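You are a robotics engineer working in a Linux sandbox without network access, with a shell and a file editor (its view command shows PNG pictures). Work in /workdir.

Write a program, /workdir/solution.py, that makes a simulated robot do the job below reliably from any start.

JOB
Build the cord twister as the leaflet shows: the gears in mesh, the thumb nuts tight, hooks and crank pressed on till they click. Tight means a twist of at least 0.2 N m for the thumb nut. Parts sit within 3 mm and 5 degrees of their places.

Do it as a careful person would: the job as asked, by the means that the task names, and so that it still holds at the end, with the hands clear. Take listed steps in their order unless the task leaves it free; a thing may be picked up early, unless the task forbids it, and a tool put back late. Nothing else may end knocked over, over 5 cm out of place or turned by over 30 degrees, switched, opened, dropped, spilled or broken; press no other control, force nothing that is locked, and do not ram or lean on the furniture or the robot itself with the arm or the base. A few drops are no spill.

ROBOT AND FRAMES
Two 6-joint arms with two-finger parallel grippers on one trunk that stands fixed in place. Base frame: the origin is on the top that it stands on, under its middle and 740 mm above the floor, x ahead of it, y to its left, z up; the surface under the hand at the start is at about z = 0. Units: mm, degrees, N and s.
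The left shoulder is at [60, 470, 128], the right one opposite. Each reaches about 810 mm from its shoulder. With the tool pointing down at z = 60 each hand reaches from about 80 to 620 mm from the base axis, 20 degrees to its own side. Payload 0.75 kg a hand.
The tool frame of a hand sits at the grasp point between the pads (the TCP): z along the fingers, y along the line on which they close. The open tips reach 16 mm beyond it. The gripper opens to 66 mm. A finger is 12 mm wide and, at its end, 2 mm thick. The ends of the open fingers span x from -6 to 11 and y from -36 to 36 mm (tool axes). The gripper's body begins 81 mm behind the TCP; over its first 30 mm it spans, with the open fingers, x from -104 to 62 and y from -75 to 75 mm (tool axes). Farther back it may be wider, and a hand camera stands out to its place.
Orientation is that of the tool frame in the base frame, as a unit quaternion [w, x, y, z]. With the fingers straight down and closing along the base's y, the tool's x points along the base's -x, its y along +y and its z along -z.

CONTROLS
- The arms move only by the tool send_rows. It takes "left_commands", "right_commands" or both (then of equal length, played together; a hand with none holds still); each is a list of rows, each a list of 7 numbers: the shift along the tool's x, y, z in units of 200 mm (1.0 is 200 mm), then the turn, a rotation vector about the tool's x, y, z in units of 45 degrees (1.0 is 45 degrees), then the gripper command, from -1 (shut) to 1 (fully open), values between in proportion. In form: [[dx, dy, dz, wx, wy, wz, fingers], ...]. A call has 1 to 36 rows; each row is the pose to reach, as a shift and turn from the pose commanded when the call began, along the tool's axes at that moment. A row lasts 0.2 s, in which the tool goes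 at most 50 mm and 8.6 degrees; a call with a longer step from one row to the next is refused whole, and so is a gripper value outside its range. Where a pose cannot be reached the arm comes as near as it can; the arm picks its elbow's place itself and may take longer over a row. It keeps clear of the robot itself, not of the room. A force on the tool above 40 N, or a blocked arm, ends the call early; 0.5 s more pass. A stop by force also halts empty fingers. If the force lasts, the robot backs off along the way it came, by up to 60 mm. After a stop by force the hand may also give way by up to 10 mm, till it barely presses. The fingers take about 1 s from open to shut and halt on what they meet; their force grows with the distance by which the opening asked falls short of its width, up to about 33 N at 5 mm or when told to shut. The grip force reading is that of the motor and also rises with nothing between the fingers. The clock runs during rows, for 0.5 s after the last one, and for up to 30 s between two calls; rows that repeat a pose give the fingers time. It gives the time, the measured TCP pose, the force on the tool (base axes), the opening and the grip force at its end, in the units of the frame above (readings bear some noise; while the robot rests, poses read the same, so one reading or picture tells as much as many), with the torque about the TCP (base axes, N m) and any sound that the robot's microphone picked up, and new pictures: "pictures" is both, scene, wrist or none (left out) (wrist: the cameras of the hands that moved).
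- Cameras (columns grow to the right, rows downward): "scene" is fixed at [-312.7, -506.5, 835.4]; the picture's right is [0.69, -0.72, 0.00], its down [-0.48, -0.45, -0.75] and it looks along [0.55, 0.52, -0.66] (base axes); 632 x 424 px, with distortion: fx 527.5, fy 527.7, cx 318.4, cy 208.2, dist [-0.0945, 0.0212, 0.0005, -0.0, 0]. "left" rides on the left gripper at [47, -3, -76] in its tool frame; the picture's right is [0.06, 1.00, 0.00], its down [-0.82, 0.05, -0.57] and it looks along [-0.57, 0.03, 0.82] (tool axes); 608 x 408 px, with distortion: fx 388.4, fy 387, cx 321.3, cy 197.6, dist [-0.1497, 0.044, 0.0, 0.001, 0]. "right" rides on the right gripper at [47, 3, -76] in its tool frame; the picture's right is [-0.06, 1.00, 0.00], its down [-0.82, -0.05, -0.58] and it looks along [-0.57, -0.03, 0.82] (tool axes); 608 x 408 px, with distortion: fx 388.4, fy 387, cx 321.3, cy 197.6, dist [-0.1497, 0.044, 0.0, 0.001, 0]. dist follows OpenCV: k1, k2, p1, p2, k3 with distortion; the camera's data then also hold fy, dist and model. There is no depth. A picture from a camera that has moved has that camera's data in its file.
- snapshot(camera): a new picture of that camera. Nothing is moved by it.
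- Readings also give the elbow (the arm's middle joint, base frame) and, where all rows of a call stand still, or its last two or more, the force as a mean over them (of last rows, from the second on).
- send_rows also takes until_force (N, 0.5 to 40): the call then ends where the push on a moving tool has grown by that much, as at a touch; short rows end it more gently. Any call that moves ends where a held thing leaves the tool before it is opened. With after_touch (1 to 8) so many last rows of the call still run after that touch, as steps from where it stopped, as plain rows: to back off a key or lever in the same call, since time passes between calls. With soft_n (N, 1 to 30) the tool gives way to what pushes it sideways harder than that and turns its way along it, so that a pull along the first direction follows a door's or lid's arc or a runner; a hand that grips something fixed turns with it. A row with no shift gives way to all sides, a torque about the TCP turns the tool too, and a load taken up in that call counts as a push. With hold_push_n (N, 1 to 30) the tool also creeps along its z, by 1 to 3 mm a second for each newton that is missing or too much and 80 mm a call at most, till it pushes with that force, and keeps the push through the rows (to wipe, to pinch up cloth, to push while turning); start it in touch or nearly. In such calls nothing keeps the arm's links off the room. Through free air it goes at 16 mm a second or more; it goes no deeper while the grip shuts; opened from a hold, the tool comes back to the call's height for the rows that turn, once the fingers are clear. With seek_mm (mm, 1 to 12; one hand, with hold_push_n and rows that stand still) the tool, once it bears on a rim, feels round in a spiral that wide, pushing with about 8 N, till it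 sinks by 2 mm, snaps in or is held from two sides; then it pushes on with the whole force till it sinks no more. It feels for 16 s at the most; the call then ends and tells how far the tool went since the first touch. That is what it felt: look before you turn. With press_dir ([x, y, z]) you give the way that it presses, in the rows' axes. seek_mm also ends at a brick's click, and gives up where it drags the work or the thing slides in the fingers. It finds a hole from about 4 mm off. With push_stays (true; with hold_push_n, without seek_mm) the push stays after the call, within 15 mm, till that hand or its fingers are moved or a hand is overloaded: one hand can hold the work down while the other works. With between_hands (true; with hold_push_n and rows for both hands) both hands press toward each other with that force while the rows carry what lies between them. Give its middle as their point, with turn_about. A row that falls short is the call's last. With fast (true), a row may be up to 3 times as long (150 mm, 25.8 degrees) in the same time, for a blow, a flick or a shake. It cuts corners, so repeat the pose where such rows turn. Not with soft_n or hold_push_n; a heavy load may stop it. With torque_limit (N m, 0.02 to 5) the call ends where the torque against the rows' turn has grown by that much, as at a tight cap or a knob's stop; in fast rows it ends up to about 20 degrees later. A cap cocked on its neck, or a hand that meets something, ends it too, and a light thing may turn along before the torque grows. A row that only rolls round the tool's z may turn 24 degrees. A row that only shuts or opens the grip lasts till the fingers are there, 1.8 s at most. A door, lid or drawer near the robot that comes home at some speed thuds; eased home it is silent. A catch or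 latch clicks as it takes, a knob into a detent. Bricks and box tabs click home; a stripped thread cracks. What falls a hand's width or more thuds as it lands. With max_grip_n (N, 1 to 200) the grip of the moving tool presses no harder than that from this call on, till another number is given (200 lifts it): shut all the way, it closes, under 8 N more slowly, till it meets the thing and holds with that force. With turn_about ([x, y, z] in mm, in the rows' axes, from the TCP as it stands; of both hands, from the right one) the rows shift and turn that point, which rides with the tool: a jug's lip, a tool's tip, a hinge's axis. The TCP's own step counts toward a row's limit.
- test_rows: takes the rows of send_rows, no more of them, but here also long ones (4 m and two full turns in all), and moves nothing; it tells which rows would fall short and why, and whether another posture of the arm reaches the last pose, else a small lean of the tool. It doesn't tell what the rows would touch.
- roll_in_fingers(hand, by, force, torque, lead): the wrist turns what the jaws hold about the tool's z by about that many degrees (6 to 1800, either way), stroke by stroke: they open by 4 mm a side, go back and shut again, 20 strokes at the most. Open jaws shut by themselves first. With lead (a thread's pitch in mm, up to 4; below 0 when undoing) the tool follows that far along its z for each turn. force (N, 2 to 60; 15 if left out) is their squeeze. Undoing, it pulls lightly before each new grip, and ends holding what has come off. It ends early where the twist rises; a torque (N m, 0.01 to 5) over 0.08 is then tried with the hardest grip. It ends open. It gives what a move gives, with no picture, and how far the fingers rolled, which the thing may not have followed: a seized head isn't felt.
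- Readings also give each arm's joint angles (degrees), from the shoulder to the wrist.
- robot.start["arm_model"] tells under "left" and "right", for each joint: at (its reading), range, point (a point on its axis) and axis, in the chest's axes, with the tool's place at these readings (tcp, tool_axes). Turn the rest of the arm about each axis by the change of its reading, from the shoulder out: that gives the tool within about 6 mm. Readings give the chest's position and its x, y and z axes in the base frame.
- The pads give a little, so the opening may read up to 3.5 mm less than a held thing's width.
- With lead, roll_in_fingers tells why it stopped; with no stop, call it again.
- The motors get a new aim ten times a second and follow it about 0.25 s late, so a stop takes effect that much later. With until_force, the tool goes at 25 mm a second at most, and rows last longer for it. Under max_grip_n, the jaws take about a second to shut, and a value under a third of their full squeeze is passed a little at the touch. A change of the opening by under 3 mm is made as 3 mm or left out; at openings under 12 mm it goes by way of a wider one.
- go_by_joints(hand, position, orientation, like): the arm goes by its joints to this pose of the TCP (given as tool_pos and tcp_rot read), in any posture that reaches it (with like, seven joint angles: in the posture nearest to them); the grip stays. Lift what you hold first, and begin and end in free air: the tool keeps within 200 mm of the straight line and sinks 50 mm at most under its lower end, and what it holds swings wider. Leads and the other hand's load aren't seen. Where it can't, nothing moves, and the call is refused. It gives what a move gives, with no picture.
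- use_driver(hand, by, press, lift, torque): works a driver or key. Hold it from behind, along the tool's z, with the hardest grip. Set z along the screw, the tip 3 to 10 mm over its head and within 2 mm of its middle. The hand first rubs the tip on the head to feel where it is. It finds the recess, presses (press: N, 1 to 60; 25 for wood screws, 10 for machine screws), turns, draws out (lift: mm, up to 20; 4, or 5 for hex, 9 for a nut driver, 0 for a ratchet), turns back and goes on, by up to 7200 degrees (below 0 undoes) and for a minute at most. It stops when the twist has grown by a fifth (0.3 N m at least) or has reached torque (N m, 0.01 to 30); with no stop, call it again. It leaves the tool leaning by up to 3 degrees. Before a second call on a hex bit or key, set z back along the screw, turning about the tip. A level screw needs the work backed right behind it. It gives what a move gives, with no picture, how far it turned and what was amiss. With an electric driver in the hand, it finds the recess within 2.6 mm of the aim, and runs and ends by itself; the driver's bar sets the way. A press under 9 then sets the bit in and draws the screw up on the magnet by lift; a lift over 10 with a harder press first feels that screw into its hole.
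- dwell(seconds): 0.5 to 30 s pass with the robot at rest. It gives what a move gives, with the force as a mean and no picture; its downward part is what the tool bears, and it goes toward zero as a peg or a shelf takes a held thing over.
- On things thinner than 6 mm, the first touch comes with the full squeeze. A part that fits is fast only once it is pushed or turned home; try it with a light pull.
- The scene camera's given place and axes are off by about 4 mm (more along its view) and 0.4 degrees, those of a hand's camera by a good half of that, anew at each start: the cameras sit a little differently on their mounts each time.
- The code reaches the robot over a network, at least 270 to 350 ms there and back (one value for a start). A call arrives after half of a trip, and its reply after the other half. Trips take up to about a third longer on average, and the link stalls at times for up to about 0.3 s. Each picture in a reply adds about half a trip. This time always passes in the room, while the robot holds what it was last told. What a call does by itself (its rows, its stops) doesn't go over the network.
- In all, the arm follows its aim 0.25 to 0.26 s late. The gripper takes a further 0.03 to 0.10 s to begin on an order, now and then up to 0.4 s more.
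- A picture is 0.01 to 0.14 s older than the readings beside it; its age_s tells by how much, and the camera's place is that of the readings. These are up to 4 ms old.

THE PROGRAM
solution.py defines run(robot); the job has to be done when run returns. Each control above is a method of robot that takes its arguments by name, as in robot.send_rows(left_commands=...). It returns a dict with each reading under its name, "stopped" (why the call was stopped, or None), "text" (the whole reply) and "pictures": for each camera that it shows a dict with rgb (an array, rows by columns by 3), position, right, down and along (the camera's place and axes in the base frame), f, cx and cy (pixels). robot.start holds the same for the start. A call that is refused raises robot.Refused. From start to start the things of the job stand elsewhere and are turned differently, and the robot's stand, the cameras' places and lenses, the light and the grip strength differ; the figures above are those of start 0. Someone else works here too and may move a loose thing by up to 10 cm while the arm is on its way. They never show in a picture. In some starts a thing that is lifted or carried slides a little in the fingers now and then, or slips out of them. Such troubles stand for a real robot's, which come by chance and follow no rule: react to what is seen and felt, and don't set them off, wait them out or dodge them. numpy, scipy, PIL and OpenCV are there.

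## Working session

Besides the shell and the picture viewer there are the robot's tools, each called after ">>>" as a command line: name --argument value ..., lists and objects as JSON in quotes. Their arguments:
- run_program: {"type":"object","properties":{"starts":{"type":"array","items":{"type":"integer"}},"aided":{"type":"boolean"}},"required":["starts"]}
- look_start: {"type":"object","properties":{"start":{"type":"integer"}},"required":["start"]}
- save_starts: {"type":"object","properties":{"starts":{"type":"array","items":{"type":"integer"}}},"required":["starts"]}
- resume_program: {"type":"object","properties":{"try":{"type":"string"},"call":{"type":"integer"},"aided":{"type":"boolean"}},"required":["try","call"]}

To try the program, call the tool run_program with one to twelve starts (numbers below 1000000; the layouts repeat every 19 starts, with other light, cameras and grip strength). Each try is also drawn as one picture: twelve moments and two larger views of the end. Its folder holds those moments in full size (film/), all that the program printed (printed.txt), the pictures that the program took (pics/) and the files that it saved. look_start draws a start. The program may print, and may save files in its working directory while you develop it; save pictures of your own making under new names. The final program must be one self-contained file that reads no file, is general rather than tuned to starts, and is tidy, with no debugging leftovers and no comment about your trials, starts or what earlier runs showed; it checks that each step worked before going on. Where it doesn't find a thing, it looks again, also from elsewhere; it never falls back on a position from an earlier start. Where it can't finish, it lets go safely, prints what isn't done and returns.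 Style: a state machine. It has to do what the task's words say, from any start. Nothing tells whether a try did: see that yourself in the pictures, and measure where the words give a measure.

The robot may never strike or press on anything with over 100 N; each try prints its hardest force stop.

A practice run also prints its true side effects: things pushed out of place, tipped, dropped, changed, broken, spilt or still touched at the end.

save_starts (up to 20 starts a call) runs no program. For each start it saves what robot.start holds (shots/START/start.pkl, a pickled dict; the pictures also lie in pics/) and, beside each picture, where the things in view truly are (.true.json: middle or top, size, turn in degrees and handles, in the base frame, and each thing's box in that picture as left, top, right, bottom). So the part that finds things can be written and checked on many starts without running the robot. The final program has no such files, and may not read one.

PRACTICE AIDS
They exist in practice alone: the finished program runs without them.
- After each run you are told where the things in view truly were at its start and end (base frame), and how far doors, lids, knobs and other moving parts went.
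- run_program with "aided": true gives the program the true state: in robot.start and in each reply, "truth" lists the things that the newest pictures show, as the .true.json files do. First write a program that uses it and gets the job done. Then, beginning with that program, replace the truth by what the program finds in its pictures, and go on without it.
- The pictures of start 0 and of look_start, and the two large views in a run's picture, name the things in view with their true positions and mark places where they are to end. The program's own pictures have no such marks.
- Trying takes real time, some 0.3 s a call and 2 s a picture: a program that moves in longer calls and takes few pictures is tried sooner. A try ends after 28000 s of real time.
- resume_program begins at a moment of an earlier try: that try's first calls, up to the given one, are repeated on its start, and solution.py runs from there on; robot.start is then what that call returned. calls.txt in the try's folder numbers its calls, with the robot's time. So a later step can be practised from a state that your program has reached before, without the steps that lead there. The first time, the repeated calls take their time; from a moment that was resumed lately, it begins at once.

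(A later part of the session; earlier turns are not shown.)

>>> run_program --starts '[170]'

```text
start 170: the program ran to its end; ended at 1924 s after 845 calls; force stops 0; side effects: none; picture: runs/053_start170/film.png
truly, at the start (base frame, mm): twister base middle [354.0, 216.0, 29.0], turned -178.0 degrees; middle gear middle [359.0, 379.0, 11.0], turned -6.0 degrees; crank gear middle [301.0, 612.0, 21.0], turned -71.0 degrees; small gear middle [138.0, 68.0, 21.0], turned -161.0 degrees; spacer sleeve middle [129.0, 210.0, 13.0], turned -33.0 degrees; small gear middle [455.0, 632.0, 21.0], turned -78.0 degrees; spacer sleeve middle [309.0, 474.0, 13.0], turned 42.0 degrees; small gear middle [432.0, 337.0, 21.0], turned 73.0 degrees; spacer sleeve middle [444.0, 464.0, 13.0], turned -151.0 degrees; cover plate middle [265.0, -12.0, 13.0], turned 89.0 degrees; thumb nut middle [510.0, 523.0, 7.0], turned -28.0 degrees; cord hook middle [303.0, 379.0, 8.0], turned 9.0 degrees; thumb nut middle [208.0, 399.0, 7.0], turned 83.0 degrees; cord hook middle [447.0, 44.0, 8.0], turned -167.0 degrees; thumb nut middle [54.0, 151.0, 7.0], turned 96.0 degrees; cord hook middle [488.0, -106.0, 8.0], turned -82.0 degrees
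truly, at the end (base frame, mm): twister base middle [354.0, 216.0, 29.0], turned -179.0 degrees; middle gear middle [330.0, 215.0, 24.0], turned -44.0 degrees; crank gear middle [390.0, 216.0, 34.0], turned -140.0 degrees; small gear middle [353.0, 176.0, 34.0], turned -133.0 degrees; spacer sleeve middle [298.0, 162.0, 24.0], turned -36.0 degrees; small gear middle [351.0, 255.0, 34.0], turned -133.0 degrees; spacer sleeve middle [443.0, 218.0, 24.0], turned -33.0 degrees; small gear middle [284.0, 214.0, 34.0], turned 77.0 degrees; spacer sleeve middle [295.0, 267.0, 24.0], turned 159.0 degrees; cover plate middle [361.0, 215.0, 49.0], turned -179.0 degrees; thumb nut middle [295.0, 266.0, 48.0], turned -97.0 degrees; cord hook middle [284.0, 214.0, 67.0], turned 132.0 degrees; thumb nut middle [442.0, 218.0, 48.0], turned -19.0 degrees; cord hook middle [353.0, 176.0, 67.0], turned 106.0 degrees; thumb nut middle [298.0, 162.0, 48.0], turned 101.0 degrees; cord hook middle [351.0, 255.0, 67.0], turned 154.0 degrees
Step 10, carry: stopped in row 1 (left hand): the held thing left the tool; the commanded pose is now the measured one
Step 17, put_down: the hook has turned in the fingers
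The cord twister is built.
```

```bash
cd /workdir; ls -la --time-style=full-iso runs/053_start170 | head; ls runs/053_start170/pics | tail -4; tail -3 runs/053_start170/calls.txt | cut -c1-200
```

```text
total 1584
drwxr-xr-x   4 agent agent    4096 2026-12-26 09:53:40.979430625 +0000 .
drwxr-xr-x 170 agent agent    4096 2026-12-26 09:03:12.035302869 +0000 ..
-rw-r--r--   1 agent agent   18862 1970-01-01 00:00:00.000000000 +0000 calls.txt
drwxr-xr-x   2 agent agent    4096 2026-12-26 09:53:40.631430610 +0000 film
-rw-r--r--   1 agent agent 1461613 1970-01-01 00:00:00.000000000 +0000 film.png
drwxr-xr-x   2 agent agent   16384 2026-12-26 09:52:29.818659536 +0000 pics
-rw-r--r--   1 agent agent     200 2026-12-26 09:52:37.695427955 +0000 printed.txt
-rw-r--r--   1 agent agent  105764 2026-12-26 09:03:12.040856290 +0000 solution.py
891_left.json
891_left.png
905_left.json
905_left.png
843 1915.1 s send_rows
844 1918.2 s send_rows
845 1923.5 s send_rows
```

View /workdir/runs/053_start170/film.png

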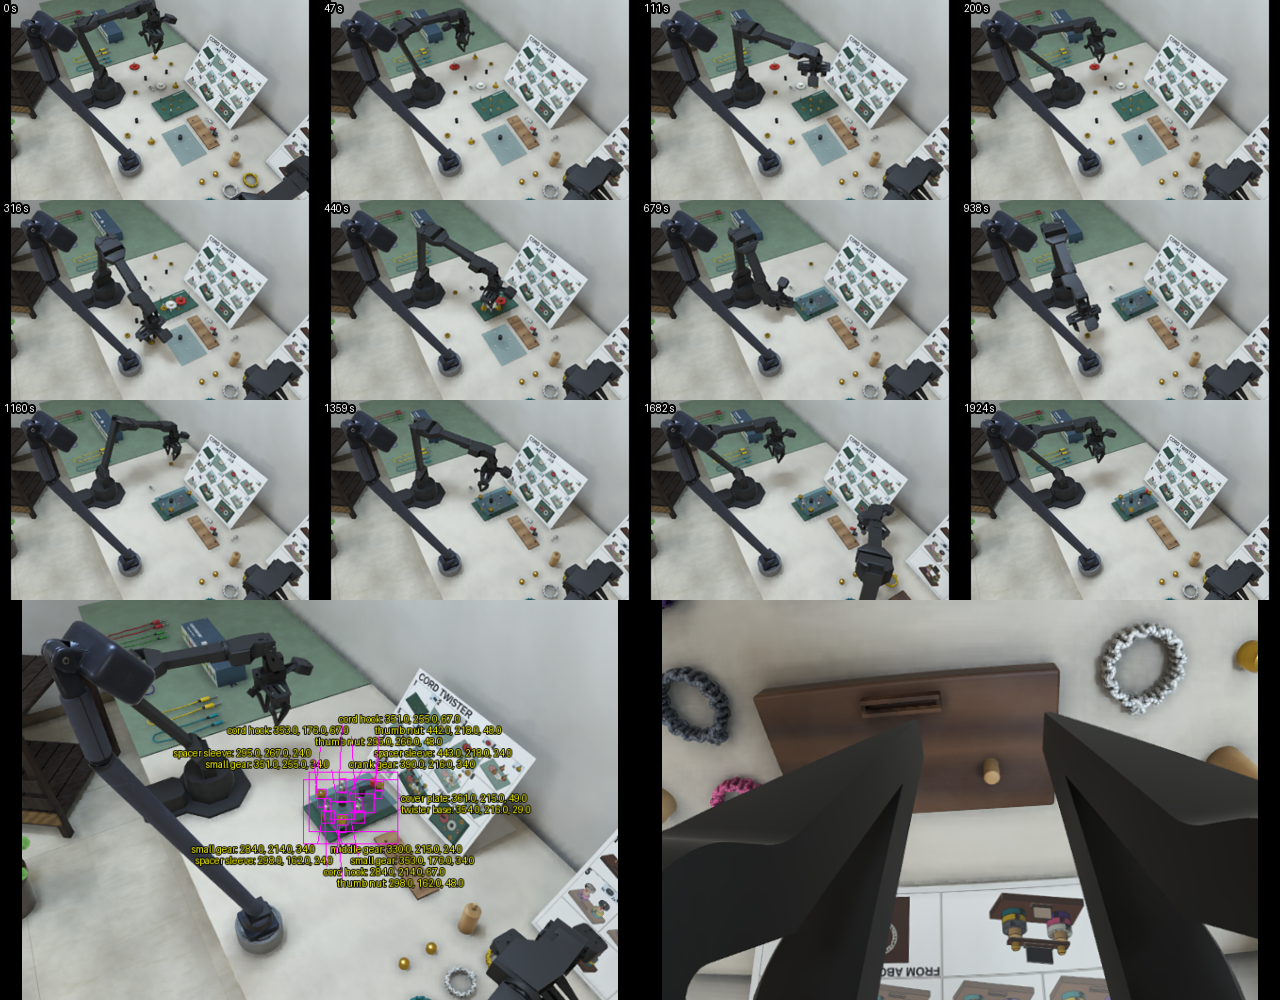

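```bash
cd /workdir; uptime; ps aux --sort=-%cpu | head -5 | cut -c1-160; python3 - <<'E'
import cv2,numpy as np
a=[cv2.imread(f'runs/053_start170/pics/{n}_left.png')[::-1,::-1] for n in (891,905)]
cv2.imwrite('tmp/a.png',cv2.resize(np.hstack(a),None,fx=1.4,fy=1.4))
E
sed -n 822,868p solution.py; sed -n 1028,1062p solution.py; sed -n 1228,1285p solution.py
```

```text
 09:54:16 up 23:03,  0 users,  load average: 0.07, 0.09, 0.09
USER       PID %CPU %MEM    VSZ   RSS TTY      STAT START   TIME COMMAND
root        51  0.6  0.0      0     0 ?        S    Dec25   8:22 [kswapd0]
root         1  0.4  0.3  67380 14928 ?        S<Ll Dec25   6:50 /process_api --firecracker-init --addr 0.0.0.0:2024 --max-ws-buffer-size 32768 --block-local-co
root     23037  0.4  0.0      0     0 ?        I    07:05   0:46 [kdamond.0]

# How a kind of thing is given away by a patch of a tint (its size, height and fill), the poses in which it may
# rest about that patch, and how much of its outline has to be seen from far and from near.
Look = collections.namedtuple("Look", "tint size height fill poses far near", defaults=(None, None, None))
LOOKS = {
    "peg board": Look("wood", 40, 8, 0.3, standing(360, 4), 0.55),
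    "roll": Look("wood", 12, 40, 0.45, standing(), 0.4),
    "cover": Look("knob", 5, 15, 0.35, standing(360, 3), 0.6, 0.55),
    "crank gear": Look("red", 14, 9, 0.5, standing(15, 3.75), 0.55, 0.55),
    "crank": Look("red", 4, 9, 0.3, lying((29.9, 0, 35), 8.5, (90, -90), 10), 0.5, 0.5),
    "small gear": Look("yellow", 7, 9, 0.35, standing(30, 7.5), 0.55, 0.55),
    "nut": Look("yellow", 7, 8, 0.35, standing(), 0.67, 0.58),
    "sleeve": Look("dark", 5, 12, 0.35, standing(), 0.68, 0.52),
    "middle gear": Look("busy", 20, 8, 0.1, standing(15, 3.75), 0.43, 0.45),
    "hook": Look("steel", 6, 8, 0.2, lying(Z * 12, 8) + lying(Z * 12, 8.7, tilt=104) + lying(Z * 28, 8), 0.38, 0.4),
}
FALLEN = {"crank gear": lying((0, 0, 8), 24, (7.5,), 10, 131), "small gear": lying((0, 0, 10), 14.5, (15,), tilt=112),
          "sleeve": lying((0, 0, 12.5), 8)[:12], "hook": standing(),
          "nut": lying((0, 0, 8.5), 12) + lying((0, 0, 13), 0, step=360, tilt=180)}
# A large gear that has fallen on the base may lean on a pin.
PROPPED = {kind: lying((0, 0, 8), 19, (0, 7.5), 30, 21) for kind in ("middle gear", "crank gear")}
TABLE = np.stack(np.meshgrid(np.arange(-40, 680, 2.0), np.arange(-440, 700, 2.0), [0.0], indexing="ij"), -1)[:, :, 0]


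class Thing:
    def __init__(self, kind, pose, score=0.0):
        self.kind, self.pose, self.score = kind, pose, score

    @property
    def solids(self):
        return [solid.moved(self.pose) for solid in SHAPES[self.kind]]

    @property
    def middle(self):
        return apply(self.pose, middle_of(self.kind))

    @property
    def propped(self):
        return self.kind in PROPPED and 8 < tilt_of(self.pose) < 45


def corners_of(solids):
    return np.vstack([solid.corners for solid in solids])


def middle_of(kind):
    corners = corners_of(SHAPES[kind])

    def possible(place):
        in_reach = min(norm((place - shoulder)[:2]) for shoulder in SHOULDER.values()) < 680
        return where(place) and in_reach and norm(place) > 64

    found, aside = [], [covered(view, fixed) for view in views]
    for thing in known:
        set_aside(thing)
    for kind, look in LOOKS.items():
        if not wanted.get(kind):
            continue
        boards = [thing for thing in (*known, *found) if thing.kind == "peg board"]
        candidates = []
        for place in itertools.islice(filter(possible, patches(views, look, aside, floor)), 8 + 2 * wanted[kind]):
            poses = [shifted(pose, place) for pose in look.poses + FALLEN.get(kind, []) * fallen]
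            poses += [shifted(pose, place) for pose in PROPPED.get(kind, []) if floor]
            near = [board for board in boards if np.all(abs(apply(inv(board.pose), place)[:2]) < (125, 55))]
            if any(np.all(abs(apply(inv(board.pose), place)[:2]) < (104, 34)) for board in near) and kind != "roll":
                poses += [shifted(pose, Z * 8) for pose in poses]
            chosen = best_views(views, place + ring(2 * look.size, look.height), 3, aside)
            if chosen:
                others = [solid for other in (*known, *found) for solid in other.solids
                          if other in near or kind == "hook" and norm(other.middle - place) < 180]
                thing = identify(kind, chosen, poses, 6 + 0.6 * look.size, others)
                if kind == "hook":
                    thing.score *= min(1, sheen(thing.pose, chosen) / 0.6) / max(1, grain(thing.pose, chosen) / 0.05)
                    thing.score *= 1 - 1.5 * clutter(thing.middle, chosen, [*fixed, *others])
                candidates.append(thing)
        count = 0
        for thing in sorted(candidates, key=lambda thing: 0.15 * doubt(thing) - thing.score):
            rivals = [other for other in (*known, *found)
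                      if other.kind == kind or other.kind not in ("peg board", "cover")]
            if count < wanted[kind] and thing.score > look.far and all(
                    norm(thing.middle - other.middle) > 18 for other in rivals):
                found.append(thing)
            break
    if best is None or best_gap < -12:
        raise OutOfReach(f"there is no clear way for the {arm.side} arm")
    return best


def grip_on(thing, yaw, pitch, rise=0.0, lean=0.0, short=0.0, aside=0.0):
    """The tool pose that holds a thing.

    The hand may stop short of a standing one. For a lying one, yaw and short go by its bore, round which the hand
    may lean, and aside goes by its x.
    """
    hold, pad, bore = HOLDS[thing.kind], pad_of(thing.kind), heading(thing.pose[:, 2])
    if thing.propped:
        slope = frame(thing.pose[:3, 3], turn(towards(bore + 90) * tilt_of(thing.pose)))
        return slope @ grip_on(Thing(thing.kind, np.eye(4)), yaw, pitch)
    rotation = hand_turn(yaw if plumb(thing.pose) else bore + yaw, pitch)
    dip = -((TIPS - pad) @ rotation.T)[:, 2].min()
    if plumb(thing.pose):
        floor = hold.floor if thing.pose[2, 2] > 0 else corners_of(SHAPES[thing.kind])[:, 2].max() - 1.8
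        point = apply(thing.pose, (*hold.point[:2], floor)) + (dip + rise) * Z + short * towards(yaw)
        return frame(point - rotation @ pad, rotation)
    about = frame(apply(thing.pose, np.add(hold.point, (aside, 0, short))), turn(towards(bore) * lean))
    return about @ frame(Z * (rise + min(0, dip + 2 - hold.width / 2)) - rotation @ pad, rotation)


def grip_choices(thing):
    """Ways to take a thing: a cost, and the arguments of grip_on."""
    if thing.propped:
        return [(abs(pitch) / 12 + abs(aside) / 15, heading(thing.pose[:, 2]) + yaw + aside, pitch)
                for yaw in (0, 180) for aside in (0, 30, -30, 60, -60) for pitch in (0, 15, -15, 30, -30)]
    if plumb(thing.pose):
        slants = [(abs(pitch) / 12, pitch) for pitch in (0, 15, -15, 30, -30, -44)]
        slants.append((6, -40, -6 if thing.kind == "sleeve" else 0, 0, 3))
        slants += [(3, 50), (3, -40)] if tilt_of(thing.pose) > 90 else []
        return [(cost, yaw, *rest) for cost, *rest in slants for yaw in range(0, 360, 15)]
    if thing.kind in TEETH:
        over = tilt_of(thing.pose) - 90
        return [(5 - pitch / 15 + abs(lean) / 10, yaw, sign * pitch, abs(lean) / 7, lean,
                 np.clip((over + 13 - pitch) / 6, 0, 5)) for yaw, sign in ((180, 1), (0, -1))
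                for pitch in (54, 43, 35, 20, 0) for lean in (0, 20, -20) if pitch > over - 25]
    depths = ((0, 0, 0), (1.2, 2.5, 0), (2.5, 3.5, 20), (2.5, 3.5, -20), (3.5, 4, 28), (3.5, 4, -28), (4, 5, 0))
    steep = [(3 + abs(pitch - 50) / 10, 180, pitch + tilt_of(thing.pose) - 90) for pitch in (50, 46, 54)]
    holds = [(0, 0, 0), (5, -27, -29.9)] if thing.kind == "crank" else [(0, 0, 0)]
    return steep + [(cost + extra + abs(pitch) / 25, yaw, pitch, rise, lean, short, aside)
                    for extra, short, aside in holds for yaw in (0, 180) for pitch in (0, 20, -20, 35, -35)
                    for cost, rise, lean in depths]


def on_table(kind, rotation, tilt):
    """The pose next to a rotation in which a part touches the table with its bore at a tilt, and is over the origin."""
    bore = turn(Z * heading(rotation[:, 2])) @ turn(Y * tilt)[:, 2]
    side = unit(np.cross(bore, rotation[:, 0] * (1, 1, kind != "crank")))
    pose = frame(rotation=np.c_[np.cross(side, bore), side, bore])
    lowest = apply(pose, corners_of(SHAPES[kind]))[:, 2].min()
    return shifted(pose, -apply(pose, middle_of(kind)) * (1, 1, 0) - Z * lowest)
```

View /workdir/tmp/a.png

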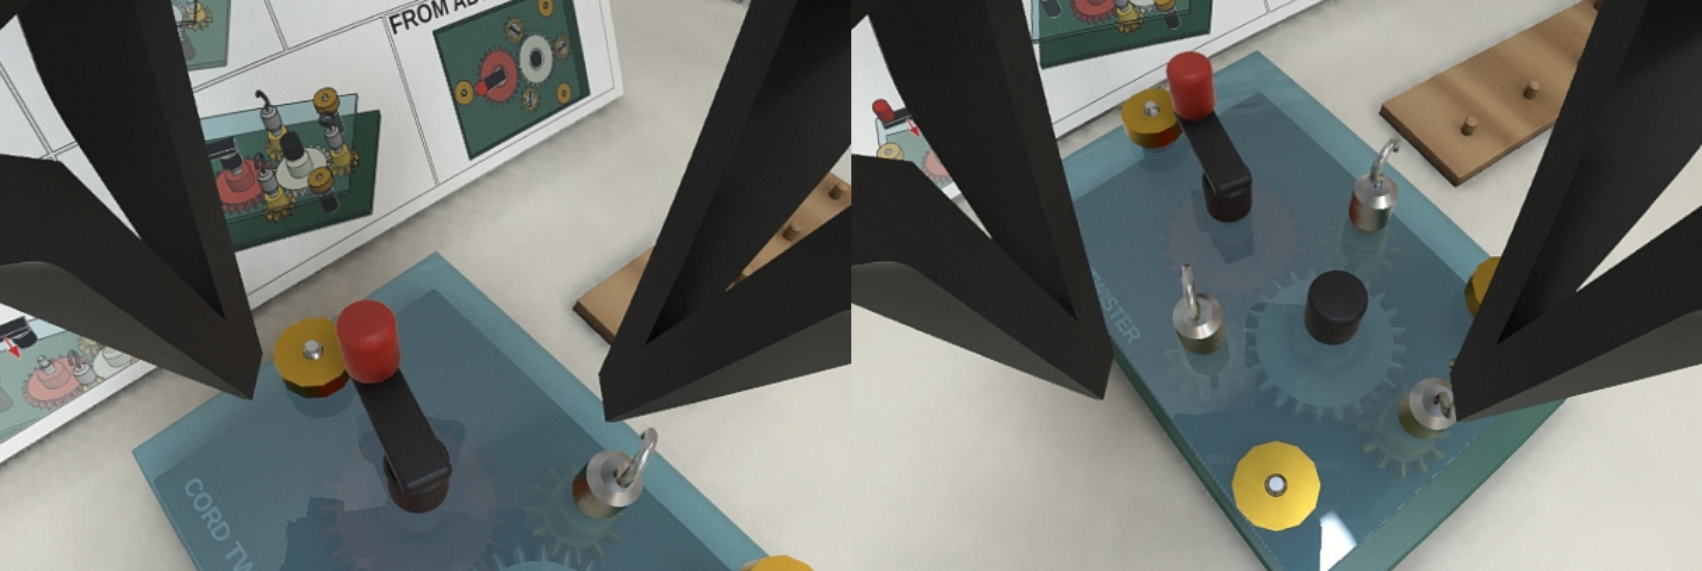

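```bash
cd /workdir; cmp solution.py runs/053_start170/solution.py && echo "same as tried"; grep -nE "open\(|pickle|imwrite|truth|np\.(load|save)" solution.py; grep -n "print(" solution.py; grep -niE "#.*(trial|start [0-9]|earlier run|debug)" solution.py; cat runs/047_start168/printed.txt
```

```text
same as tried
1385:        print("Not done: " + ", ".join(left_over) if left_over else "The cord twister is built.")
1391:            print(f"Step {self.done + 1}, {state.__name__}: {trouble}")
Step 2, grasp: the crank gear has slipped out
Step 10, carry: stopped in row 5 (left hand): the held thing left the tool; the commanded pose is now the measured one
Step 12, choose: no nut is to be seen
Step 12, choose: no nut is to be seen
Step 12, choose: no nut is to be seen
Step 12, choose: no nut is to be seen
Step 12, choose: no nut is to be seen
Step 12, choose: no nut is to be seen
Step 12, choose: no nut is to be seen
Step 12, choose: no nut is to be seen
Step 12, choose: no nut is to be seen
Step 12, choose: no nut is to be seen
Step 12, choose: no nut is to be seen
Step 12, choose: no nut is to be seen
Step 12, choose: no nut is to be seen
Step 12, choose: no nut is to be seen
Step 12, choose: no nut is to be seen
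Not done: nut, nut, nut, hook, hook, hook, crank
```

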